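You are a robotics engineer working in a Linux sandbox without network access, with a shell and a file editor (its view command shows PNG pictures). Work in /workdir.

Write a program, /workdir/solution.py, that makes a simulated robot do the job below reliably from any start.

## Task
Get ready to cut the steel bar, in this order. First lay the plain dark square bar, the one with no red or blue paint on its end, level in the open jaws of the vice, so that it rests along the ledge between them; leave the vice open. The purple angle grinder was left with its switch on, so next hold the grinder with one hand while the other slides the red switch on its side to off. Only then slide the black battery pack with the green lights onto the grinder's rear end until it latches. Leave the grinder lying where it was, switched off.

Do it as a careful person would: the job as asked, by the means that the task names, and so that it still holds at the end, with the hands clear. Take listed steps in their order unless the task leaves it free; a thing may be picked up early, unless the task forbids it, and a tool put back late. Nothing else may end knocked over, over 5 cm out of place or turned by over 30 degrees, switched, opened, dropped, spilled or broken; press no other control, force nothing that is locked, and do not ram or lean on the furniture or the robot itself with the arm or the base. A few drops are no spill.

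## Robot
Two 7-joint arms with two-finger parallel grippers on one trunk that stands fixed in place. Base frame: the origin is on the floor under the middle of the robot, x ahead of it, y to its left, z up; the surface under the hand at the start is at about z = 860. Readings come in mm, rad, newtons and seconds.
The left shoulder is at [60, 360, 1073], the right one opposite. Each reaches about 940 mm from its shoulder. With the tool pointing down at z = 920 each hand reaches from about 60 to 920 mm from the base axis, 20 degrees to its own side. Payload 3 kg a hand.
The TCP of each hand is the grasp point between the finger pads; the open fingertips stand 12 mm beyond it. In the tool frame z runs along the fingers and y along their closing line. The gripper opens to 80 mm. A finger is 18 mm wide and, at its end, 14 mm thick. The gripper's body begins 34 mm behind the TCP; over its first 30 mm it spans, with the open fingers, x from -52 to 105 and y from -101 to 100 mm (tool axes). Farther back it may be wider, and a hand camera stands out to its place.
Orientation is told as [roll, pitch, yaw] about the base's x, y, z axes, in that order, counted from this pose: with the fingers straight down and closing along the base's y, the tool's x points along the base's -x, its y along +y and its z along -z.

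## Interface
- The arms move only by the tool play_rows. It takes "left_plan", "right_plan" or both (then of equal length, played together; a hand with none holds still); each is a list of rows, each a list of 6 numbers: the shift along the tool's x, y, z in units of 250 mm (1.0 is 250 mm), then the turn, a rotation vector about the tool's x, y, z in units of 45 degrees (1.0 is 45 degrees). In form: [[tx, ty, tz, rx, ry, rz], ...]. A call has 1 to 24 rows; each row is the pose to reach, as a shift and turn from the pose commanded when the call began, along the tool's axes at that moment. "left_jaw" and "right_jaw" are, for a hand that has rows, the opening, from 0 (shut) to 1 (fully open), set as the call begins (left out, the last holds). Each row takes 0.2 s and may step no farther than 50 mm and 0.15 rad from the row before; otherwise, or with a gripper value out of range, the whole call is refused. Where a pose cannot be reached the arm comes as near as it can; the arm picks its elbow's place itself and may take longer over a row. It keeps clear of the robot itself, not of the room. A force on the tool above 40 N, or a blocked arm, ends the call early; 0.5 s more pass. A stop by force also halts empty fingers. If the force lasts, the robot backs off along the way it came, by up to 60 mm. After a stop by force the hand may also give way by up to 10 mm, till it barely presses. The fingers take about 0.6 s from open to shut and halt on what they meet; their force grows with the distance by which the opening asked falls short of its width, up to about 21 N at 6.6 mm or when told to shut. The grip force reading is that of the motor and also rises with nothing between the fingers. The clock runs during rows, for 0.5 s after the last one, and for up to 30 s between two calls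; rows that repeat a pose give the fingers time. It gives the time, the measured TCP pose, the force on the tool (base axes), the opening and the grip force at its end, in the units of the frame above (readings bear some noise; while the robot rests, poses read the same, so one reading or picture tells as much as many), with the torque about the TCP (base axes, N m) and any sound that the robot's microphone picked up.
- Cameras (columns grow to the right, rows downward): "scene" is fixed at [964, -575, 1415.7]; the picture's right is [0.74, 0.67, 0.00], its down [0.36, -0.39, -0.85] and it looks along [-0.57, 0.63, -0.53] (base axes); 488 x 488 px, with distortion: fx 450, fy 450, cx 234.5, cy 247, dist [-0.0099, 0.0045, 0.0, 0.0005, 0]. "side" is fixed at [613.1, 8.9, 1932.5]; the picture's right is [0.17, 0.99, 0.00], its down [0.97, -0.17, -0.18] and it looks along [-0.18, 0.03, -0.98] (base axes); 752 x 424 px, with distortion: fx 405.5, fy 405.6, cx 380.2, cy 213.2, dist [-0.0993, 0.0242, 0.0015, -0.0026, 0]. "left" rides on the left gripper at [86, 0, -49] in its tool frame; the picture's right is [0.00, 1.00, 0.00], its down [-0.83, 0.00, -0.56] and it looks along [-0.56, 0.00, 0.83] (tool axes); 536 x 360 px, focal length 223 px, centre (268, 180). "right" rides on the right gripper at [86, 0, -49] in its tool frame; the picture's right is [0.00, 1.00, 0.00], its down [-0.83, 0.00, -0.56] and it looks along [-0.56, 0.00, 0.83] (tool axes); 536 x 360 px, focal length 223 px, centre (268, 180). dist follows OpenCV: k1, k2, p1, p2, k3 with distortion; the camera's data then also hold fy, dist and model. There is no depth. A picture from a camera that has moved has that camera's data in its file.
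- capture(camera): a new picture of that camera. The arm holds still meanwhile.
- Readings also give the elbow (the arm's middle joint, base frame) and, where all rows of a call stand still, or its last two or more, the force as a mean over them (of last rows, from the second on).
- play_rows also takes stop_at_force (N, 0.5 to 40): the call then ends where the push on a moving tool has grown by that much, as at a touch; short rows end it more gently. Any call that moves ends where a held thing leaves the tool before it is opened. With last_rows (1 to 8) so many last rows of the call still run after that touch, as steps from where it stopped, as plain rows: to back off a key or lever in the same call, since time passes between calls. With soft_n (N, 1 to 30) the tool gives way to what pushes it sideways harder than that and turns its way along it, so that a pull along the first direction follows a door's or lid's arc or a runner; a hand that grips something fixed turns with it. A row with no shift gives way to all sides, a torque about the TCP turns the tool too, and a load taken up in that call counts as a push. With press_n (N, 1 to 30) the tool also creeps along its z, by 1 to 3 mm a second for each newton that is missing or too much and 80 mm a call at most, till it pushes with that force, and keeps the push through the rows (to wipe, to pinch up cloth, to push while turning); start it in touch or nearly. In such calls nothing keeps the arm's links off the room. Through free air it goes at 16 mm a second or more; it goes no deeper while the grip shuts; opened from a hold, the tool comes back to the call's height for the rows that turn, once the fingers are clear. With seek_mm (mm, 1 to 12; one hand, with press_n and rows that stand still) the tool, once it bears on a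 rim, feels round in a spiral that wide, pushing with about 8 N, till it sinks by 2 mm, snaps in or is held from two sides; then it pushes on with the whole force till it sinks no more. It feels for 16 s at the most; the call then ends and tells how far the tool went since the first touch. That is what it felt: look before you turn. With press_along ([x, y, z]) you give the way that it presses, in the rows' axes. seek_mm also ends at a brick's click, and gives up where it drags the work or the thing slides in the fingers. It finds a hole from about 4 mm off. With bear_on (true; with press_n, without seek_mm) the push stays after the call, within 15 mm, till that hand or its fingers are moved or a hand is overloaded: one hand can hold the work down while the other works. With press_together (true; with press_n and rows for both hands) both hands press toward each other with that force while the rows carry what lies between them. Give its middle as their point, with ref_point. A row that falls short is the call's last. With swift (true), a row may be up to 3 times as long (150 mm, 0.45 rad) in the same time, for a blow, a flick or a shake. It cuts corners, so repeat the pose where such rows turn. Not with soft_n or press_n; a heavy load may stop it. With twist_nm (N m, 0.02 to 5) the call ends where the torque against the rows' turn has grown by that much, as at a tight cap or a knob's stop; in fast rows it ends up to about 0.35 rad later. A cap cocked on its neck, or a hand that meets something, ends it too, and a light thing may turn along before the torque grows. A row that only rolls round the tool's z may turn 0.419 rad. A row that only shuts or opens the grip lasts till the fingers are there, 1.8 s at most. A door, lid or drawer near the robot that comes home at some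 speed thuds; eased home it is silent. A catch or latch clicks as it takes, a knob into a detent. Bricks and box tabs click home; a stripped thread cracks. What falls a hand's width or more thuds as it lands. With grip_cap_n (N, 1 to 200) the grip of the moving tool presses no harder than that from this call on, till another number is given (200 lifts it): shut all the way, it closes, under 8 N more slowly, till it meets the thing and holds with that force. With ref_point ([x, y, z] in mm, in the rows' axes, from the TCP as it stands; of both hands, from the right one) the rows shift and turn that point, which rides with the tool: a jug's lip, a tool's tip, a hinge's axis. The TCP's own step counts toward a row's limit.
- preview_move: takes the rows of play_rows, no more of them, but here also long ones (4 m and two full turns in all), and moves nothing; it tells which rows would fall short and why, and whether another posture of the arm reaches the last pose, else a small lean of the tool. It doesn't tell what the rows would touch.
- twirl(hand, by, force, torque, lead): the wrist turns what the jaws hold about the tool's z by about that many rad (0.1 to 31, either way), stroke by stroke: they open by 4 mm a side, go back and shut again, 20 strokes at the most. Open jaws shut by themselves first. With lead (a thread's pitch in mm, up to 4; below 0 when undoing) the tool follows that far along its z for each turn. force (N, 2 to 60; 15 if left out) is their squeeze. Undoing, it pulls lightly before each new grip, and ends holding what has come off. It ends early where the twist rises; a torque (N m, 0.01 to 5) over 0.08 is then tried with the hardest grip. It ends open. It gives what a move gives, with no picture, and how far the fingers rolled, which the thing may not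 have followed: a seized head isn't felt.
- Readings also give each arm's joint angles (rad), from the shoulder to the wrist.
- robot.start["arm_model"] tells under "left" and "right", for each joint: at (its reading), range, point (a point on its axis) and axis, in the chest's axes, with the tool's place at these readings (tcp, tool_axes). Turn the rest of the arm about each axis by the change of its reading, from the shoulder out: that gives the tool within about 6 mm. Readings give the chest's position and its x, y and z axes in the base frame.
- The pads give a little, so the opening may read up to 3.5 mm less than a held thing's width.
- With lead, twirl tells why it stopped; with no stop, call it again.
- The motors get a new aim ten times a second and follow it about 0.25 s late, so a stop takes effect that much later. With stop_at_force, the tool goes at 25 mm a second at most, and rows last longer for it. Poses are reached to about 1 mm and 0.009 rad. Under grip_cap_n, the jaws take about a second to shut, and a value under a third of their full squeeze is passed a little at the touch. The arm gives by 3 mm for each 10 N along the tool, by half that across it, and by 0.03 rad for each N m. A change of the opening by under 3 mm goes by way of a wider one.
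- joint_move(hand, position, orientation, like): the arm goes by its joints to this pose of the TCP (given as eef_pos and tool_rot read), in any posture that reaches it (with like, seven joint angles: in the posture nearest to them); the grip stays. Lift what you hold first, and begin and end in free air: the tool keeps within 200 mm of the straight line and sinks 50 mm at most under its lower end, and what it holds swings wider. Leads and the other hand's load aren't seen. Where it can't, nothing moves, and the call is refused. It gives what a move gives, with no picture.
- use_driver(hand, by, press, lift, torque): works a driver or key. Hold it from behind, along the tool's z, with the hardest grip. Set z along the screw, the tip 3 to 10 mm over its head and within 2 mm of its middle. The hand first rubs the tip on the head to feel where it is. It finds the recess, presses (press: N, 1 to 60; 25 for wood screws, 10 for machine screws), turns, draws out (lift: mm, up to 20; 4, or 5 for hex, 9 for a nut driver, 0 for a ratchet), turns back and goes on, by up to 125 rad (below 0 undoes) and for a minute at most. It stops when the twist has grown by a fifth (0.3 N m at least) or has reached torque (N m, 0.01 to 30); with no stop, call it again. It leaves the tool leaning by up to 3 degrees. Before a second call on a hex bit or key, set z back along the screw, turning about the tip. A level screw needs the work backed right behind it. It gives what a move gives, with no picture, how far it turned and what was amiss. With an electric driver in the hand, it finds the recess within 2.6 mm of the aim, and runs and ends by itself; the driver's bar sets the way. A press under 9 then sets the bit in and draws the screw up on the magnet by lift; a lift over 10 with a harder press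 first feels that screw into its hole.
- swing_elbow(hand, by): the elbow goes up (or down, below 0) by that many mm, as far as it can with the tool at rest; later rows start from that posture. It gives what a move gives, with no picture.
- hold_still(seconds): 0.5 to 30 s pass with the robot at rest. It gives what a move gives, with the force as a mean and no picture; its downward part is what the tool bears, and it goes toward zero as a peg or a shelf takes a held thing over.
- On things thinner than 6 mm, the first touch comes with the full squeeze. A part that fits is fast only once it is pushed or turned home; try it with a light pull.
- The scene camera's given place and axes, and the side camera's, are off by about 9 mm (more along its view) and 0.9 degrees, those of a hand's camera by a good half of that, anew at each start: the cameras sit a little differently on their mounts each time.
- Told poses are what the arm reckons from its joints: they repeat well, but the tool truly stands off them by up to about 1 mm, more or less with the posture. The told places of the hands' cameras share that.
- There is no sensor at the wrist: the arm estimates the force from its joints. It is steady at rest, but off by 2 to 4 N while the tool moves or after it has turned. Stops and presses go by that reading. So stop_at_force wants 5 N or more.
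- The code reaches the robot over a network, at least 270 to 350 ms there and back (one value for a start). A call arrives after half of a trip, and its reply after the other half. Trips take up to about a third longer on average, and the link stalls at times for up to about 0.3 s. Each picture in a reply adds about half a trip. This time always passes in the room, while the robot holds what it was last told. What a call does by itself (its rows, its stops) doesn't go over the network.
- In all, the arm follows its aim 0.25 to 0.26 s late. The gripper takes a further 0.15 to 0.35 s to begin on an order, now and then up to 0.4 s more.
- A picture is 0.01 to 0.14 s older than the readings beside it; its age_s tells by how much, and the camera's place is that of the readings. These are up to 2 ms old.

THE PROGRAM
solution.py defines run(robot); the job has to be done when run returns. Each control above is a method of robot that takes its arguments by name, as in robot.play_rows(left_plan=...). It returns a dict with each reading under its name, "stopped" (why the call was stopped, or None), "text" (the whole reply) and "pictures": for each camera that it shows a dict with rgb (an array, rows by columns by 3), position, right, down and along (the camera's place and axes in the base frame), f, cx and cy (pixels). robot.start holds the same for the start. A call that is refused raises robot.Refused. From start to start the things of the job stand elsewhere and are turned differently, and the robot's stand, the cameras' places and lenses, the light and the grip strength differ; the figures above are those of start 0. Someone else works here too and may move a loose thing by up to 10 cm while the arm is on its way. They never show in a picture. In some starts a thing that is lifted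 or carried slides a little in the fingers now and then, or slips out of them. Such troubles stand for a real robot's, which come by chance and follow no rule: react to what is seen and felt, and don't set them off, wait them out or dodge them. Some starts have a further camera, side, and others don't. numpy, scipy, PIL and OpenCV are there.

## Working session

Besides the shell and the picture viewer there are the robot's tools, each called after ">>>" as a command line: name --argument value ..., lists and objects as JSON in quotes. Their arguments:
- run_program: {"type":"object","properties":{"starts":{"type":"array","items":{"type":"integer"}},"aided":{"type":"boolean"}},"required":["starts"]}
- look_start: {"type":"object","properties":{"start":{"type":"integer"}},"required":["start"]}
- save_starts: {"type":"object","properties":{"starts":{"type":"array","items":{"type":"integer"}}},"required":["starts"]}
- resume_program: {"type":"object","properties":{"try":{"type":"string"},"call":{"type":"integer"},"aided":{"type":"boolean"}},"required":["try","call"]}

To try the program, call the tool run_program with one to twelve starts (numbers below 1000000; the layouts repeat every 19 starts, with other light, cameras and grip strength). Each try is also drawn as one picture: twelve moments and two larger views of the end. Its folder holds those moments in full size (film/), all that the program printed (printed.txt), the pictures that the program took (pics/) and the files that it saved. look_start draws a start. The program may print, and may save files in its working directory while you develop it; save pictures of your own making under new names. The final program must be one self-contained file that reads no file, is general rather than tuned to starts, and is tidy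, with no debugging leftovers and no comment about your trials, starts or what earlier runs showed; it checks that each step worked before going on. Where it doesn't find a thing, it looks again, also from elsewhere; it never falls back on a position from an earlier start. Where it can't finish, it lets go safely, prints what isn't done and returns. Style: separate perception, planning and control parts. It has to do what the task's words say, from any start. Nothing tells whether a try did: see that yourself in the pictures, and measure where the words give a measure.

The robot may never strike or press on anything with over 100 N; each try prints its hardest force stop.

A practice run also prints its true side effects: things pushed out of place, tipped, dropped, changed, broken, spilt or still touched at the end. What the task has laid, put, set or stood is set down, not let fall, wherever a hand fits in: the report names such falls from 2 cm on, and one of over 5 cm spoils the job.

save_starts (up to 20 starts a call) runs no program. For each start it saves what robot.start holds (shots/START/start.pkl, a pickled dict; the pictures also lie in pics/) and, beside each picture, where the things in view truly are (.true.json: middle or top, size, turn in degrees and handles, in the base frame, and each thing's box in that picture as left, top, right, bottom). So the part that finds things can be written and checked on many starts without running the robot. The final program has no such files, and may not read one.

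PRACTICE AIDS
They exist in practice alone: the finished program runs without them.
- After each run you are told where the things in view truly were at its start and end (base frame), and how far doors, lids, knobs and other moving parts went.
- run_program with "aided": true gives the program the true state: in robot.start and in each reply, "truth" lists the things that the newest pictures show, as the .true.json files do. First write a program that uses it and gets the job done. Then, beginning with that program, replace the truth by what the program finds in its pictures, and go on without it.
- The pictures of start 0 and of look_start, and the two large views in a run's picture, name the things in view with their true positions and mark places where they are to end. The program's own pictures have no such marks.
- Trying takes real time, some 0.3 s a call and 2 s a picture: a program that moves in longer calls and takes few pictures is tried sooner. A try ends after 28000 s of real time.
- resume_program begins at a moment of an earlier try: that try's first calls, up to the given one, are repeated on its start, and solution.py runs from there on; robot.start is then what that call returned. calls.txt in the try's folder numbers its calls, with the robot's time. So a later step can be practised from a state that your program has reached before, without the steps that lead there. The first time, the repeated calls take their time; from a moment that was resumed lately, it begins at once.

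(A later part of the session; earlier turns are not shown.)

```bash
cd /workdir; cat p/00_head.py p/10_shapes.py p/20_models.py
```

```text
"""Get ready to cut the steel bar: bar into the vice, grinder switched off, battery pack on.

Lengths are in mm, and angles in degrees where nothing else is said. A pose is a 4 x 4 matrix.
The parts, in order: geometry, models of the things, perception, planning, control, the job.
"""
from collections import namedtuple
from functools import cache
from itertools import chain, islice, product

import cv2
import numpy as np
from scipy.optimize import least_squares
from scipy.spatial.transform import Rotation

SIDES = {"left": 1, "right": -1}


class GiveUp(Exception):
    """The job cannot be taken any further."""


class Retry(Exception):
    """An attempt at a step went wrong in a way that a fresh attempt may mend."""
    blame = 0.5


class NoWay(Retry):
    """The arm cannot make a move, so a fresh attempt needs another plan."""
    blame = np.inf


class Slip(Retry):
    """The load has slid in the fingers or out of them, which may happen with any plan."""
    blame = 0.1


# ----------------------------------------------------------------------------------------------
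# Geometry
# ----------------------------------------------------------------------------------------------

def frame(position=(0, 0, 0), rotation=np.eye(3)):
    pose = np.eye(4)
    pose[:3, :3], pose[:3, 3] = rotation, position
    return pose


def shift(x=0, y=0, z=0):
    return frame((x, y, z))


def above(pose, height):
    return shift(z=height) @ pose


def turn(axes, *angles):
    """Turns about the named axes, each one about the axes that the turns before it left."""
    pose = np.eye(4)
    for axis, angle in zip(axes, angles):
        pose = pose @ frame(rotation=Rotation.from_euler(axis, angle, degrees=True).as_matrix())
    return pose


def inverse(pose):
    return frame(-pose[:3, 3] @ pose[:3, :3], pose[:3, :3].T)


def apply(pose, points):
    return np.asarray(points, float) @ pose[:3, :3].T + pose[:3, 3]


def unit(vectors):
    return vectors / np.maximum(np.linalg.norm(vectors, axis=-1, keepdims=True), 1e-9)


def heading(pose):
    return np.degrees(np.arctan2(pose[1, 0], pose[0, 0]))


def difference(a, b):
    """The distance and the angle between two poses."""
    angle = Rotation.from_matrix(a[:3, :3].T @ b[:3, :3]).magnitude()
    return np.linalg.norm(a[:3, 3] - b[:3, 3]), np.degrees(angle)


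def line(start, end, step, angle_step):
    """Poses on the straight way to the end, without the start, no farther apart than the steps."""
    distance, angle = difference(start, end)
    count = max(1, int(np.ceil(max(distance / step, angle / angle_step))))
    spin = Rotation.from_matrix(start[:3, :3].T @ end[:3, :3]).as_rotvec()
    return [frame(start[:3, 3] + share * (end - start)[:3, 3],
                  start[:3, :3] @ Rotation.from_rotvec(share * spin).as_matrix())
            for share in np.arange(1, count + 1) / count]


def rigid(axes):
    """The rotation matrix nearest to three rounded axes."""
    u, _, v = np.linalg.svd(np.array(axes, float).T)
    return u @ v


DOWN = turn("y", 180)

Part = namedtuple("Part", "planes edges rounding tone")


def prism(corners, span, axis, rounding, tone):
    """A convex outline drawn out along an axis; the rounding is added all round it."""
    corners = np.c_[corners, np.zeros(len(corners))]
    up = np.array([0, 0, 1.0])
    normals = unit(np.cross(np.roll(corners, -1, 0) - corners, up))
    planes = [np.r_[-up, -span[0]], np.r_[up, span[1]]]
    edges = []
    for k, corner in enumerate(corners):
        planes.append(np.r_[normals[k], normals[k] @ corner])
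        edges.append([corner + span[0] * up, corner + span[1] * up, normals[k - 1], normals[k]])
        for level, lid in zip(span, (-up, up)):
            edges.append([corners[k - 1] + level * up, corner + level * up, normals[k - 1], lid])
    planes, roll = np.array(planes), "zxy".index(axis)
    planes = np.c_[np.roll(planes[:, :3], roll, 1), planes[:, 3] + rounding]
    return Part(planes, np.roll(edges, roll, 2), rounding, tone)


def box(x, y, z, tone="any", rounding=0):
    (x0, x1), (y0, y1), z = np.sort([x, y, z]) + [rounding, -rounding]
    return prism([(x0, y0), (x1, y0), (x1, y1), (x0, y1)], z, "z", rounding, tone)


def rod(axis, span, centre, radius, tone="any", rounding=0):
    """A cylinder; its centre is given in the two axes that follow its own in x, y, z, x, y."""
    angles = np.linspace(0, 2 * np.pi, 24 if radius > 14 else 10, endpoint=False)
    corners = centre + (radius - rounding) * np.c_[np.cos(angles), np.sin(angles)]
    return prism(corners, np.add(span, [rounding, -rounding]), axis, rounding, tone)


def moved(part, pose):
    normals = part.planes[:, :3] @ pose[:3, :3].T
    edges = np.concatenate([apply(pose, part.edges[:, :2]), part.edges[:, 2:] @ pose[:3, :3].T], 1)
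    return part._replace(planes=np.c_[normals, part.planes[:, 3] + normals @ pose[:3, 3]], edges=edges)


class Shape:
    """A rigid thing made of convex parts, with samples along their edges."""

    def __init__(self, *parts, spacing=4.0):
        self.parts, self.tones = parts, np.array([part.tone for part in parts])
        self.planes = np.vstack([part.planes for part in parts])
        self.firsts = np.cumsum([0] + [len(part.planes) for part in parts[:-1]])
        edges = np.vstack([part.edges for part in parts])
        owners = np.repeat(np.arange(len(parts)), [len(part.edges) for part in parts])
        lengths = np.linalg.norm(edges[:, 1] - edges[:, 0], axis=1)
        counts = np.ceil(lengths / spacing).astype(int)
        shares = np.concatenate([(np.arange(count) + 0.5) / count for count in counts])[:, None]
        start, end, *self.faces = np.repeat(edges, counts, 0).transpose(1, 0, 2)
        self.points, self.along = start + shares * (end - start), unit(end - start)
        self.owners = np.repeat(owners, counts)
        self.rounding = np.array([part.rounding for part in parts])[self.owners, None]
        self.rim = self.points + self.rounding * unit(self.faces[0] + self.faces[1])
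        self.middle = (self.rim.min(0) + self.rim.max(0)) / 2
        self.radius = np.linalg.norm(self.rim - self.middle, axis=1).max() + spacing

    def bottom(self, pose):
        """The height of the shape's lowest point at this pose."""
        return (apply(pose, self.points)[:, 2:] - self.rounding).min()

    def resting(self, orientation, level=0):
        """The pose with this orientation at which the shape rests on the level."""
        return above(orientation, level - self.bottom(orientation))

    def distance(self, points):
        """How far each point lies outside the shape, at least."""
        heights = points @ self.planes[:, :3].T - self.planes[:, 3]
        return np.maximum.reduceat(heights, self.firsts, axis=1).min(1)

    def crossings(self, eye, points):
        """Where the ray to each point enters each part: 0 at the eye, 1 at the point, else inf."""
        start = self.planes[:, :3] @ eye - self.planes[:, 3] + 0.3
        rate = (points - eye) @ self.planes[:, :3].T + 1e-9
        share = -start / rate
        enter = np.maximum.reduceat(np.where(rate < 0, share, 0), self.firsts, axis=1)
        leave = np.minimum.reduceat(np.where(rate > 0, share, np.inf), self.firsts, axis=1)
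        return np.where(enter < leave, enter, np.inf)

    def outline(self, eye):
        """The contours seen from the eye: points, outward normals, and the tones on either side."""
        rays = self.points - eye
        facing = [(rays * face).sum(1) < 0 for face in self.faces]
        across = np.cross(self.along, unit(rays))
        on = (facing[0] != facing[1]) & (np.linalg.norm(across, axis=1) > 0.4)
        normals = unit(across[on])
        normals *= np.sign((normals * (self.faces[0] + self.faces[1])[on]).sum(1, keepdims=True))
        points, owners = self.points[on] + self.rounding[on] * normals, self.owners[on]
        shares = self.crossings(eye, points + 0.8 * normals)
        shares[np.arange(len(points)), owners] = np.inf
        nearest = shares.min(1)
        inner = self.tones[owners]
        outer = np.where(np.isinf(nearest), "bench", self.tones[shares.argmin(1)])
        seen = (nearest > 1 - 1.5 / np.linalg.norm(rays[on], axis=1)) & (inner != "bulk")
        seen &= (inner != outer) | (inner == "any")
        return points[seen], normals[seen], inner[seen], outer[seen]


Thing = namedtuple("Thing", "shape pose")


def gap(firsts, seconds, least=30):
    """The distance between two groups of things, as far as it is under the least."""
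    for pair in product(firsts, seconds):
        for one, other in (pair, pair[::-1]):
            points = apply(inverse(other.pose) @ one.pose, one.shape.rim)
            near = points[np.linalg.norm(points - other.shape.middle, axis=1) < other.shape.radius + least]
            least = other.shape.distance(near).min(initial=least) if len(near) else least
    return least


# ----------------------------------------------------------------------------------------------
# Models of the things. A part's tone tells how it looks; "bulk" is room that a part may take up.
# ----------------------------------------------------------------------------------------------

# The bar: its origin is its middle, and x runs along it.
BAR_LENGTH, BAR_WIDTH = 220, 12
BAR = Shape(box((-110, 110), (-6, 6), (-6, 6), "dark"))
RAISED_BAR = Shape(box((-110, 110), (-6, 6), (-6, 6)))
BAR_CORE = Shape(box((-105, 105), (-0.5, 0.5), (-0.5, 0.5)))
BAR_LINE = Shape(box((-260, 260), (-6, 6), (-6, 6), "dark"))

# The vice: its origin is on the bench under the middle of the ledge, and x runs toward the screw.
LEDGE_TOP, GAP_MIDDLE, GAP_WIDTH, JAW_END = 85, 3, 30, 50
VICE = Shape(
    box((-56, 137), (-74.5, 74.5), (0, 13), "dark", 2),
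    box((-50, -19), (-50, 50), (13, 94), "any", 3),
    box((-19, -12), (-50, 50), (60, 95)),
    box((-12, 12), (-50, 50), (25, LEDGE_TOP)),
    box((18.5, 44), (-50, 50), (85.5, 95)),
    box((44, 77.5), (-50, 50), (30, 95), "any", 4),
    box((-12, 139), (-39.5, 39.5), (13, 25)),
    box((117, 137.5), (-24, 24), (25, 76.5), "any", 6),
    rod("x", (77, 187), (0, 56), 8.5),
    rod("x", (187, 211), (0, 56), 12),
    moved(rod("y", (-60, 60), (0, 0), 9, "bulk"), shift(200, 0, 56) @ turn("x", 24)),
    *[rod("z", (13, 21), centre, 9) for centre in product((-33, 108.5), (-63, 63))])

# The grinder, lying disc up: its origin is on the bench under the disc, x runs toward the head
# and the switch is on the side of -y. The pack slides down the rear of the foot, between rails.
FOOT_MIDDLE, FOOT_WIDTH, FOOT_DEPTH, FOOT_TOP, RAIL_TOP = -232, 74, 20, 85, 74
HANDLE_GRIP, HANDLE_WIDTH, AXIS_LEVEL = -120, 31, 36
SWITCH_ON, SWITCH_OFF, SWITCH_LENGTH, SWITCH_SIDE, RIDGE = -95, -107, 30, -34.5, -92
GRINDER = Shape(
    box((-241.7, -222.3), (-36.8, 36.8), (1, 84.5), "purple", 5),
    box((-248.5, -241.7), (31.7, 36.7), (7, RAIL_TOP), "dark"),
    box((-248.5, -241.7), (-36.7, -31.7), (7, RAIL_TOP), "dark"),
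    box((-294, -241.7), (-34, 34), (1, 6), "dark", 1),
    rod("x", (-222.3, -210), (0, 35), 26, "purple"),
    rod("x", (-210, -141), (0, 35), 27, "dark"),
    rod("x", (-141, -126), (0, 35), 27.5, "purple"),
    rod("x", (-126, -50), (0, 35), 31, "purple"),
    rod("z", (0, 80), (0, 0), 36, "bulk"),
    rod("z", (82, 85), (0, 0), 62.5, "dark"),
    rod("z", (85, 85.5), (0, 0), 44.5),
    *[moved(box((62, 69), (-19, 19), (72, 96), "bulk"), turn("z", a)) for a in range(125, 300, 32)],
    rod("y", (-146, -54), (36.5, 0), 15.5, "dark"),
    rod("y", (-54, -46), (36.5, 0), 25, "bulk"))

# The battery pack: its origin is its middle, x runs out of its slide plate and z out of its lights.
PACK_SIZE, PLATE_END, LIGHTS, PACK_WEIGHT = np.array([52, 72, 105]), -50, (-7.8, -6.1, 53.3), 6
PACK = Shape(
    box((-25.2, 19.8), (-35.6, 35.6), (-52.2, 53), "dark", 7),
    box((15, 26), (-30, 30), (PLATE_END, 45.5), "any", 3),
    box((19.8, 20), (-30, 30), (PLATE_END, 45.5)),
    box((-31.5, -25), (-15, 15), (35.5, 48.5), "purple"),
    box((-10.5, -5), (-16.2, 4), (52, 53.3), "green"))
PACK_HOME = shift(-270.5, 0, 61)
PACK_FACES = [turn("x", angle) for angle in (0, 90, 180, 270)] + [turn("y", 90), turn("y", -86)]
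PACK_TWINS = [shift(-2.7) @ turn(axis, 180) @ shift(2.7) for axis in "xyz"]

SHAPES = {"vice": VICE, "grinder": GRINDER, "pack": PACK, "bar": BAR}

# The hand, in the tool's frame.
FULL_OPENING, FINGER_REACH, FINGER_WIDTH, FINGER_THICKNESS = 80, 12, 18, 14
CAMERA = frame((86, 0, -49.1), rigid([(0, 1, 0), (-0.827, 0, -0.562), (-0.562, 0, 0.827)]))
PALM = Shape(
    box((-22, 22), (-103, 103), (-125, -34), "bulk", 4),
    box((-20, 20), (0, 95), (-155, -110), "bulk", 8),
    box((-53, -30), (-17, 17), (-80, -45), "bulk"),
    box((70, 107), (-16, 16), (-80, -50), "bulk", 4),
    box((20, 80), (-6, 6), (-98, -70), "bulk"),
    box((-46, 46), (-46, 46), (-260, -105), "bulk", 30), spacing=9)


@cache
def fingers(opening, slack=0):
    steps = ((9, (0, 14), (-5, FINGER_REACH)), (10, (6, 20), (-13, -5)), (11, (8, 26), (-34, -13)))
    grow = np.array([-slack, slack])
    return Shape(*[box(grow + (-x, x), side * (opening / 2 + grow + y), grow + z, "bulk")
                   for side in (-1, 1) for x, y, z in steps], spacing=6)
```

```bash
cd /workdir; cat p/30_percept.py p/35_scene.py
```

```text
# ----------------------------------------------------------------------------------------------
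# Perception
# ----------------------------------------------------------------------------------------------

BENCH_GUESS = 860
CHANNELS = ("light", "purple", "green", "red", "blue")


class Shot:
    """One picture from a hand's camera."""

    def __init__(self, eye, picture, opening):
        self.eye, self.focal = eye, picture["f"]
        self.centre = np.array([picture["cx"], picture["cy"]]) - 0.5
        self.told = frame(picture["position"], rigid([picture[k] for k in ("right", "down", "along")]))
        self.fingers = fingers(round(opening), slack=3)
        rgb = np.float32(picture["rgb"]) + 2
        cast = np.median((rgb / rgb.mean(2, keepdims=True)).reshape(-1, 3), 0)
        self.rgb = rgb / cast
        red, green, blue = cv2.GaussianBlur(self.rgb, (0, 0), 0.7).transpose(2, 0, 1)
        light = (red + green + blue) / 3 + 10
        hues = (np.minimum(red, blue) - green, green - np.maximum(red, blue),
                red - np.maximum(green, blue), blue - np.maximum(red, green))
        self.looks = np.dstack([np.log(light)] + [np.clip(hue / light, 0, 1) for hue in hues])

    @property
    def pose(self):
        return shift(*-self.eye.offset) @ self.told @ self.eye.correction

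    @property
    def tool(self):
        return shift(*-self.eye.offset) @ self.told @ shift(*-self.eye.mount) @ inverse(CAMERA)

    def project(self, points):
        local = apply(inverse(self.pose), points)
        return local[..., :2] / np.maximum(local[..., 2:], 1) * self.focal + self.centre

    def shows(self, points, others=()):
        """Which points lie in the picture and are hidden neither by fingers nor by other things."""
        pixels = self.project(points)
        seen = ((pixels > 3) & (pixels < np.array(self.rgb.shape[1::-1]) - 4)).all(1)
        for shape, pose in (Thing(self.fingers, self.tool), *others):
            back = inverse(pose)
            shares = shape.crossings(apply(back, self.pose[:3, 3]), apply(back, points[seen]))
            seen[seen] = shares.min(1) > 0.998
        return seen

    def sample(self, image, pixels):
        """The image's values at a table of pixel positions."""
        return cv2.remap(image, np.float32(pixels), None, cv2.INTER_LINEAR,
                         borderMode=cv2.BORDER_REPLICATE)


class Eye:
    """A hand's camera. It learns from its own pictures how it sits on its mount."""

    def __init__(self):
        self.correction, self.offset, self.mount = np.eye(4), np.zeros(3), np.zeros(3)
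        self.ties, self.views, self.matches = np.eye(6, 7) * np.repeat([0.3, 0.1], 3)[:, None], [], []
        self.sift = cv2.SIFT_create(1500, contrastThreshold=0.012, enable_precise_upscale=True)

    def take(self, picture, tool, opening):
        """Makes a shot of the picture, and ties its told place to the tool's own readings.

        The two differ by an offset in the base frame, and by a shift of the camera on its mount.
        """
        shot = Shot(self, picture, opening)
        self.ties = np.r_[self.ties, np.c_[np.eye(3), shot.told[:3, :3], (shot.told - tool @ CAMERA)[:3, 3]]]
        self.offset, self.mount = np.split(np.linalg.lstsq(self.ties[:, :6], self.ties[:, 6], None)[0], 2)
        return shot

    def learn(self, shot):
        """Matches the shot's features with those of the earlier shots."""
        grey = np.uint8(255 * np.clip(shot.rgb.mean(2) / 255, 0, 1) ** 0.7)
        keys, marks = self.sift.detectAndCompute(grey, None)
        if len(keys) < 2:
            return
        pixels = np.array([key.pt for key in keys])
        rays = unit(np.c_[(pixels - shot.centre) / shot.focal, np.ones(len(keys))])
        free = shot.shows(apply(shot.pose, 300 * rays))
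        rays, marks = rays[free], np.sqrt(marks / marks.sum(1, keepdims=True))[free]
        for k, (_, old_rays, old_marks) in enumerate(self.views):
            for best, *rest in cv2.BFMatcher().knnMatch(marks, old_marks, k=2):
                if rest and best.distance < 0.8 * rest[0].distance:
                    self.matches.append([len(self.views), k, *rays[best.queryIdx], *old_rays[best.trainIdx]])
        self.views.append((shot.told, rays, marks))

    def calibrate(self, focal):
        """Finds the correction under which matched rays meet, and gives the points where they do."""
        told = np.array([view[0] for view in self.views])

        def correction(x):
            return frame(x[:3], Rotation.from_rotvec(x[3:], degrees=True).as_matrix())

        def meet(x, matches):
            first, second = (told @ correction(x))[matches[:, :2].astype(int).T]
            a = np.einsum("nij,nj->ni", first[:, :3, :3], matches[:, 2:5])
            b = np.einsum("nij,nj->ni", second[:, :3, :3], matches[:, 5:])
            across, base = np.cross(a, b), (second - first)[:, :3, 3]
            sine = np.linalg.norm(across, axis=1) + 1e-9
            depths = np.array([(np.cross(base, ray) * across).sum(1) / sine ** 2 for ray in (b, a)])
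            miss = (base * across).sum(1) / sine / (np.hypot(*depths) + 1) * focal
            sound = (sine > 0.1) & (depths.min(0) > 60) & (depths.max(0) < 900)
            return miss, first[:, :3, 3] + a * depths[0, :, None] - self.offset, sound

        x, matches = np.zeros(6), np.array(self.matches).reshape(-1, 8)
        miss, points, sound = meet(x, matches)
        matches = matches[sound & (abs(miss) < 16) & (abs(points[:, 2] - BENCH_GUESS) < 150)]
        prior = 0.3 / np.repeat([6, 0.6], 3)
        for scale in (4, 1.5, 0.5, 0.3):
            x = least_squares(lambda x: np.r_[meet(x, matches)[0], x * prior], x,
                              loss="cauchy", f_scale=scale).x
        self.correction = correction(x)
        miss, points, _ = meet(x, matches)
        return points[abs(miss) < 0.7]


def commonest(values, width):
    """The place where the values lie thickest."""
    peak = values[np.argmax((abs(values[:, None] - values) < width).sum(1))]
    return np.median(values[abs(values - peak) < 2 * width])


def contrast(steps, inner, outer):
    """How well changes of the looks, going outward, fit the edge between two tones: 0 to 1."""
    light, purple, green = steps[..., 0], steps[..., 1], steps[..., 2]
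    inner, outer = inner[:, None], outer[:, None]
    fit = np.select(
        [inner == "green", inner == "purple", outer == "purple", (inner == "dark") & (outer == "bench")],
        [3 * green, -3 * purple + 0.3 * abs(light), 3 * purple + 0.3 * abs(light), light], abs(light))
    return np.clip(np.where(inner == "green", -fit, fit) / 0.3, 0, 1)


Edges = namedtuple("Edges", "points normals scale offsets weights")


def measure_edges(shape, pose, shot, others, reach):
    """The picture's edges within reach (px) of each contour point of the shape at this pose."""
    camera = shot.pose
    points, normals, inner, outer = shape.outline(apply(inverse(pose), camera[:3, 3]))
    points, normals = apply(pose, points), normals @ pose[:3, :3].T
    seen = shot.shows(points, others)
    if not seen.any():
        return None
    points, normals, inner, outer = points[seen], normals[seen], inner[seen], outer[seen]
    pixels = shot.project(points)
    across = unit((normals @ camera[:3, :3])[:, :2])
    scale = ((shot.project(points + 0.1 * normals) - pixels) * across).sum(1) / 0.1
    places = np.arange(-reach - 2, reach + 2.1, 0.5)
    track = pixels[:, None] + places[:, None] * across[:, None]
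    aside = across[:, None, ::-1] * [-1, 1]
    colours = sum(shot.sample(shot.rgb, track + k * aside) for k in (-1.2, 0, 1.2))
    looks = shot.sample(shot.looks[..., :3], track)
    slope = np.linalg.norm(colours[:, 5:-1] - colours[:, 1:-5], axis=2)
    slope += np.linalg.norm(colours[:, 4:-2] - colours[:, 2:-4], axis=2)
    before, peak, after = slope[:, :-2], slope[:, 1:-1], slope[:, 2:]
    offsets = places[4:-4] + 0.25 * (before - after) / np.minimum(before - 2 * peak + after, -1e-6)
    weights = contrast(looks[:, 7:-1] - looks[:, 1:-7], inner, outer) * (peak > before) * (peak >= after)
    return Edges(points, normals, scale, np.clip(offsets, -reach, reach), weights)


Fit = namedtuple("Fit", "pose quality count")
ON_BENCH = np.array([20, 20, 0.2, 0.1, 0.1, 10])
UNTURNED = np.array([20, 20, 0.2, 0.1, 0.1, 0.3])


def refine(shape, pose, shots, others=(), freedom=ON_BENCH, axes=np.eye(3), widths=(3, 1.5, 0.8, 0.6)):
    """Draws the shape's contours onto the pictures' edges.

    The freedom tells how far the pose may be off, in shifts along and turns about the axes. The
    quality is the share of the contour that has found its edge.
    """
    basis = np.kron(np.diag([1, np.pi / 180]), axes) * freedom
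    total = np.zeros(6)
    for width in widths:
        found = [measure_edges(shape, pose, shot, others, np.ceil(3 * width)) for shot in shots]
        found = [edges for edges in found if edges]
        if not found:
            return Fit(pose, 0.0, 0)
        points, normals, scale, offsets, weights = map(np.concatenate, zip(*found))
        pivot = apply(pose, shape.middle)
        rates = np.c_[normals, np.cross(points - pivot, normals)] @ basis * scale[:, None]
        step = np.zeros(6)
        for _ in range(8):
            pull = weights * np.exp(-0.5 * ((offsets - (rates @ step)[:, None]) / width) ** 2)
            pull /= (pull.sum(1, keepdims=True) + 0.15) * 4 * width ** 2
            system = rates.T * pull.sum(1) @ rates + np.eye(6)
            step = np.linalg.solve(system, rates.T @ (pull * offsets).sum(1) - total)
        total += step
        slide, spin = np.split(basis @ step, 2)
        pose = frame(pivot + slide, Rotation.from_rotvec(spin).as_matrix()) @ shift(*-pivot) @ pose
    near = abs(offsets - (rates @ step)[:, None]) < np.maximum(1, 0.8 * scale)[:, None]
    return Fit(pose, (weights * near).max(1).mean(), len(points))


class Overview:
    """The shots' edges and colours, less the known things, as seen from straight above at any level."""

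    CELL, LAYER = 4, 12

    def __init__(self, shots, bench, low, high, known=()):
        self.shots, self.bench, self.known, self.layers = shots, bench, known, {}
        self.grid = np.dstack(np.meshgrid(*[np.arange(a, b, self.CELL) for a, b in zip(low, high)]))

    def layer(self, index):
        if index not in self.layers:
            points = np.dstack([self.grid, np.full(self.grid.shape[:2], self.bench + index * self.LAYER)])
            total, weights = 0, 0.3
            for shot in self.shots:
                rays = unit(points - shot.pose[:3, 3])
                coarse = points[::3, ::3]
                seen = np.float32(shot.shows(coarse.reshape(-1, 3), self.known)).reshape(coarse.shape[:2])
                weight = cv2.resize(seen, points.shape[1::-1]) * np.float32(rays[..., 2:] ** 4)[..., 0]
                looks = shot.sample(shot.looks[..., :3], shot.project(points))
                gx, gy = (cv2.Sobel(looks[..., 0], -1, *order) / 4 for order in ((1, 0), (0, 1)))
                size = np.hypot(gx, gy) + 1e-6
                gx, gy, strength = gx / size, gy / size, size / (size + 0.25)
                maps = np.dstack([gx, gy, gx * gx - gy * gy, 2 * gx * gy]) * strength[..., None]
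                maps = np.dstack([maps, np.clip(looks[..., 1:] * 6 - 0.4, 0, 1)])
                total, weights = total + maps * weight[..., None], weights + weight[..., None]
            self.layers[index] = cv2.GaussianBlur(total / weights, (0, 0), 0.6).transpose(2, 0, 1).copy()
        return self.layers[index]

    def propose(self, shape, rest, count, sweep=360):
        """The likeliest poses of a shape that lies on the bench as in the pose at rest."""
        points, normals, inner, outer = shape.outline(apply(inverse(rest), (0, 0, 5000)))
        some = slice(None, None, len(points) // 110 + 1)
        points, normals = apply(rest, points)[some], (normals @ rest[:3, :3].T)[some]
        inner, outer, halves = inner[some], outer[some], np.int32(normals @ (0.5, 1, 0) > 0)
        margin = int(abs(np.hypot(*points[:, :2].T)).max() / self.CELL) + 3
        rows, columns = np.array(self.grid.shape[:2])
        levels = np.int32((points[:, 2] - 1) / self.LAYER)
        layers = {k: np.pad(self.layer(k), ((0, 0), (margin, margin), (margin, margin))) for k in set(levels)}
        best, yaws = np.full((rows, columns), -np.inf), np.zeros((rows, columns))

        def window(level, place):
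            column, row = np.rint(place[:2] / self.CELL).astype(int) + margin
            return layers[level][:, row:row + rows, column:column + columns]

        for yaw in np.arange(0, sweep, max(3, 110 // margin)):
            spin, sides = turn("z", yaw), np.zeros((2, rows, columns), np.float32)
            for point, normal, level, tone, behind, side in zip(
                    apply(spin, points), apply(spin, normals), levels, inner, outer, halves):
                (nx, ny, _), maps, score = np.float32(normal), window(level, point), sides[side]
                if tone == "dark" and behind == "bench":
                    score += nx * maps[0] + ny * maps[1]
                else:
                    score += (nx * nx - ny * ny) * maps[2] + 2 * nx * ny * maps[3]
                if tone in CHANNELS:
                    score += 2 * window(level, point - 4 * normal)[3 + CHANNELS.index(tone)]
            score = sides.min(0)
            yaws[score > best], best = yaw, np.maximum(best, score)
        peaks = np.argwhere(best == cv2.dilate(best, np.ones((7, 7))))
        peaks = peaks[np.argsort(-best[tuple(peaks.T)])]
        poses = (shift(*self.grid[k], self.bench) @ turn("z", yaws[k]) @ rest for k in map(tuple, peaks))
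        return list(islice((pose for pose in poses if gap([Thing(shape, pose)], self.known) > -12), count))


def looks_down(camera):
    """Whether a camera at this pose is steep enough to tell how a thing on the bench is turned."""
    return camera[2, 2] < -0.35


def slide_along(pose, shots, others):
    """Shifts the bar's pose along its line to where the pictures show both of its sides."""
    middles = np.arange(-150, 151, 2)
    score = -0.002 * abs(middles)
    for shot in shots:
        edges = measure_edges(BAR_LINE, pose, shot, others, 1.5)
        if edges:
            places = apply(inverse(pose), edges.points)[:, 0]
            score += (abs(places - middles[:, None]) < BAR_LENGTH / 2) @ (edges.weights.max(1) - 0.25)
    return pose @ shift(middles[score.argmax()])


def painted(pose, shots, others):
    """Whether the bar at this pose bears red or blue paint."""
    points = apply(pose, np.linspace((-BAR_LENGTH / 2, 0, 2), (BAR_LENGTH / 2, 0, 2), 56))
    paint, views = np.zeros(len(points)), np.zeros(len(points))
    for shot in shots:
        seen = shot.shows(points, others)
        paint += seen * (shot.sample(shot.looks[..., 3:], shot.project(points)[None])[0].max(1) > 0.45)
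        views += seen
    return (paint > views / 2).sum() >= 2


def credit(pack, shots, others):
    """A pose of the pack loses credit for each mark, purple tab or green lights, that is not where it should be."""
    def hues(channel, points):
        points = apply(pack, points)
        return np.concatenate([shot.sample(shot.looks[..., channel], shot.project(points)[None])[0][
            shot.shows(points, [Thing(PACK, pack), *others])] for shot in shots])

    purple = hues(1, list(product([-31.5], (-10, 0, 10), (39, 45))))
    green = hues(2, list(product((-11, -8, -5), (-14, -6, 2), [53.3])))
    return 0.65 ** sum([len(purple) > 5 and np.median(purple) < 0.05, len(green) > 5 and green.max() < 0.1])


def switch_place(grinder, shot, others):
    """Where along the grinder the red switch is, going by its front end; None if that is not seen."""
    along = np.arange(SWITCH_OFF, SWITCH_ON + SWITCH_LENGTH, 0.5)
    levels = np.arange(AXIS_LEVEL - 6, AXIS_LEVEL + 7)
    points = apply(grinder, [(x, SWITCH_SIDE, z) for z in levels for x in along])
    seen = shot.shows(points, others).reshape(len(levels), -1)
    red = shot.sample(shot.looks[..., 3], shot.project(points)[None]).reshape(seen.shape) > 0.35
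    clear, covered = seen.mean(0) > 0.5, (red & seen).mean(0) > 0.35
    if covered.sum() < 10 or not clear[along > along[covered].max()].all():
        return None
    return along[covered].max() - SWITCH_LENGTH / 2


class Scene:
    """Where the bench and the things on it are."""

    AREA = (180, -760), (1040, 760)
    SURE = {"vice": 0.42, "grinder": 0.45, "pack": 0.45, "bar": 0.5}
    RESTS = {"vice": np.eye(4), "grinder": np.eye(4), "pack": PACK.resting(np.eye(4)),
             "bar": BAR.resting(np.eye(4))}
    FALLS = {"pack": [PACK.resting(turn(axis, angle)) for axis in "xy" for angle in range(30, 360, 30)],
             "bar": [BAR.resting(turn("y", way * angle)) for way in (1, -1) for angle in (7, 14, 22, 32)]
             + [BAR.resting(np.eye(4), level) for level in (13, 65, LEDGE_TOP, LEDGE_TOP + 10)]}

    def __init__(self):
        self.bench, self.poses, self.first_seen, self.last_seen = BENCH_GUESS, {}, {}, {}

    def things(self, *without):
        return [Thing(SHAPES[name], pose) for name, pose in self.poses.items() if name not in without]

    def forget(self, name, pose):
        """The thing's place is no longer known; it is likely to be near this pose."""
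        self.poses.pop(name, None)
        self.last_seen[name] = pose

    def map_bench(self, shots, points):
        """Finds the bench's height and all things. The points are places that were seen twice."""
        heights = np.sort(points[:, 2])
        if len(heights) > 50:
            self.bench = commonest(heights[:len(heights) // 3], 2)
        overview = Overview(shots, self.bench, *self.AREA)
        loose = ON_BENCH + [0, 0, 5, 0, 0, 0]
        for name, rest in self.RESTS.items():
            self.pick(name, self.guesses(name, overview, rest), shots, loose)
        levels = [self.poses[name][2, 3] for name in ("vice", "grinder") if name in self.poses]
        self.bench = np.mean(levels or self.bench)
        for name, pose in self.poses.items():
            pose[2, 3] = self.bench + self.RESTS[name][2, 3]

    @staticmethod
    def guesses(name, overview, *rests):
        count, sweep = (8, 180) if name == "bar" else (3, 360)
        return [pose for rest in rests for pose in overview.propose(SHAPES[name], rest, count, sweep)]

    @staticmethod
    def fit(name, pose, shots, others, freedom=ON_BENCH):
        fit = refine(SHAPES[name], pose, shots, others, freedom, turn("z", heading(pose))[:3, :3])
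        return fit._replace(quality=fit.quality * min(1, fit.count / 50))

    def examine(self, name, guess, shots, others, freedom=ON_BENCH):
        """The thing's fit near a rough guess; its quality is naught if it cannot be that thing."""
        fit = self.fit(name, guess, shots, others, freedom)
        if name == "bar" and fit.quality > 0.3:
            fit = self.fit(name, slide_along(fit.pose, shots, others), shots, others, freedom)
            if painted(fit.pose, shots, others) or gap([Thing(BAR_CORE, fit.pose)], others) < -1.5:
                return fit._replace(quality=0.0)
        shape = SHAPES[name]
        if shape.bottom(fit.pose) < self.bench - 8 or gap([Thing(shape, fit.pose)], others) < -8:
            return fit._replace(quality=0.0)
        return fit._replace(quality=fit.quality * (credit(fit.pose, shots, others) if name == "pack" else 1))

    def pick(self, name, guesses, shots, freedom):
        """Notes the best fitting guess as the thing's pose, if it fits well."""
        fits = [self.examine(name, pose, shots, self.things(name), freedom) for pose in guesses]
        best = max(fits, key=lambda fit: fit.quality)
        if best.quality > self.SURE[name]:
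            self.poses[name] = best.pose
            self.first_seen.setdefault(name, best.pose[:3, 3])
        return best.quality > self.SURE[name]

    def locate(self, name, shots, around=None):
        """Looks for the thing, which may have fallen, round the given place or else all over the bench."""
        if name == "bar" and name in self.last_seen and self.shows_bar_laid(shots):
            return True
        low, high = self.AREA if around is None else (around[:2] - 280, around[:2] + 280)
        overview, falls = Overview(shots, self.bench, low, high, self.things(name)), self.FALLS.get(name, [])
        guesses = self.guesses(name, overview, self.RESTS[name], *falls)
        if name in self.last_seen:
            guesses += [self.last_seen[name], SHAPES[name].resting(self.last_seen[name], self.bench)]
        if name == "pack":
            guesses += [pose @ twin for pose in guesses for twin in PACK_TWINS]
        freedom = ON_BENCH + 8 * np.array([0, 0, 1, name == "pack", 1, 0]) * bool(falls)
        if not self.pick(name, guesses, shots, freedom):
            return False
        if SHAPES[name].bottom(self.poses[name]) < self.bench + 4:
            self.pick(name, [self.settled(name)], shots, ON_BENCH)
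        return True

    def settled(self, name):
        """The thing's pose put onto the bench, and flat on its nearest face if it has nothing to lean on."""
        shape, pose = SHAPES[name], self.poses[name]
        ups = [pose[:3, :3] @ face[2, :3] for face in (PACK_FACES if name == "pack" else [np.eye(4)])]
        up = max(ups, key=lambda up: up[2])
        if up[2] > (0.98 if gap([Thing(shape, pose)], self.things(name)) > 5 else 0.9995):
            pose = frame(pose[:3, 3], Rotation.from_rotvec(np.cross(up, (0, 0, 1))).as_matrix() @ pose[:3, :3])
        return shape.resting(pose, self.bench)

    def track(self, name, shot, others=()):
        """Measures the thing anew, provided that it is still about where it was."""
        pose, others = self.poses[name], [*self.things(name), *others]
        fit = self.fit(name, pose, [shot], others, ON_BENCH if looks_down(shot.pose) else UNTURNED)
        if looks_down(shot.pose) and fit.quality < 0.7:
            overview = Overview([shot], self.bench, pose[:2, 3] - 300, pose[:2, 3] + 300)
            for guess in self.guesses(name, overview, shift(*-pose[:2, 3], -self.bench) @ pose):
                if difference(guess, pose)[0] < 70:
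                    rival = self.examine(name, guess, [shot], others)
                    fit = rival if rival.quality > fit.quality + 0.1 else fit
        if fit.quality > 0.75 * self.SURE[name]:
            self.poses[name] = fit.pose
        return fit.quality > 0.75 * self.SURE[name]

    def on_ledge(self, bar):
        """Whether the bar at this pose lies level along the vice's ledge."""
        bar = shift(-GAP_MIDDLE, 0, -LEDGE_TOP - BAR_WIDTH / 2) @ inverse(self.poses["vice"]) @ bar
        aside, _, up = abs(apply(bar, [(-JAW_END, 0, 0), (JAW_END, 0, 0)])).max(0)
        return aside < (GAP_WIDTH - BAR_WIDTH) / 2 + 2 and up < 4 and abs(bar[1, 3]) < JAW_END - 5

    def at_home(self, pack):
        """Whether the pack at this pose sits at the lower end of the grinder's rails."""
        return max(difference(self.poses["grinder"] @ PACK_HOME, pack)) < 7

    def shows_bar_laid(self, shots):
        """Whether the bar, which was last on the ledge or near it, is seen lying there."""
        freedom = np.array([5, 5, 1, 0.1, 1, 3])
        fit = refine(RAISED_BAR, self.last_seen["bar"], shots, self.things("bar"), freedom)
        if fit.quality > 0.45 and self.on_ledge(fit.pose):
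            self.poses["bar"] = fit.pose
        return "bar" in self.poses

    def shows_pack_fitted(self, shot):
        self.track("grinder", shot)
        self.poses["pack"] = self.poses["grinder"] @ PACK_HOME
        return self.track("pack", shot) and self.at_home(self.poses["pack"])


def lights_fit(pack, shot):
    """Whether the pack at this pose accounts for the green lights, if the picture shows them from near."""
    rows = np.nonzero(shot.looks[..., 2] > 0.15)[0]
    return len(rows) < 200 or abs(np.median(rows) - shot.project(apply(pack, LIGHTS))[1]) < 15


def in_hand(name, grasp, shot, others):
    """The tool's pose on the thing that it holds, which may have slid between the pads, or None."""
    shape, play, sag, enough = (RAISED_BAR, 1.5, 12, 15) if name == "bar" else (PACK, 10, 42, 40)
    axes, freedom = shot.tool[:3, :3], np.array([play, 0.5, 10, 0.5, 10, 0.5])

    def attempt(x, drop, tilt):
        pose = above(shot.tool, -drop) @ shift(x) @ turn("y", tilt) @ inverse(grasp)
        fit = refine(shape, pose, [shot], others, freedom, axes, widths=(5, 3, 1.5, 1))
        trust = min(1, fit.count / enough)
        if name == "pack":
            trust *= credit(fit.pose, [shot], others) if lights_fit(fit.pose, shot) else 0.4
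        return fit._replace(quality=fit.quality * trust - 0.002 * np.linalg.norm((x, drop, tilt)))

    best = attempt(0, 0, 0)
    if best.quality < 0.6:
        tries = product((-8, 0, 8), range(-6, sag + 1, 6), range(-36, 37, 12))
        rival = max((attempt(*slide) for slide in tries), key=lambda fit: fit.quality)
        best = rival if rival.quality > best.quality + 0.2 else best
    return inverse(best.pose) @ shot.tool if best.quality > 0.45 else None
```

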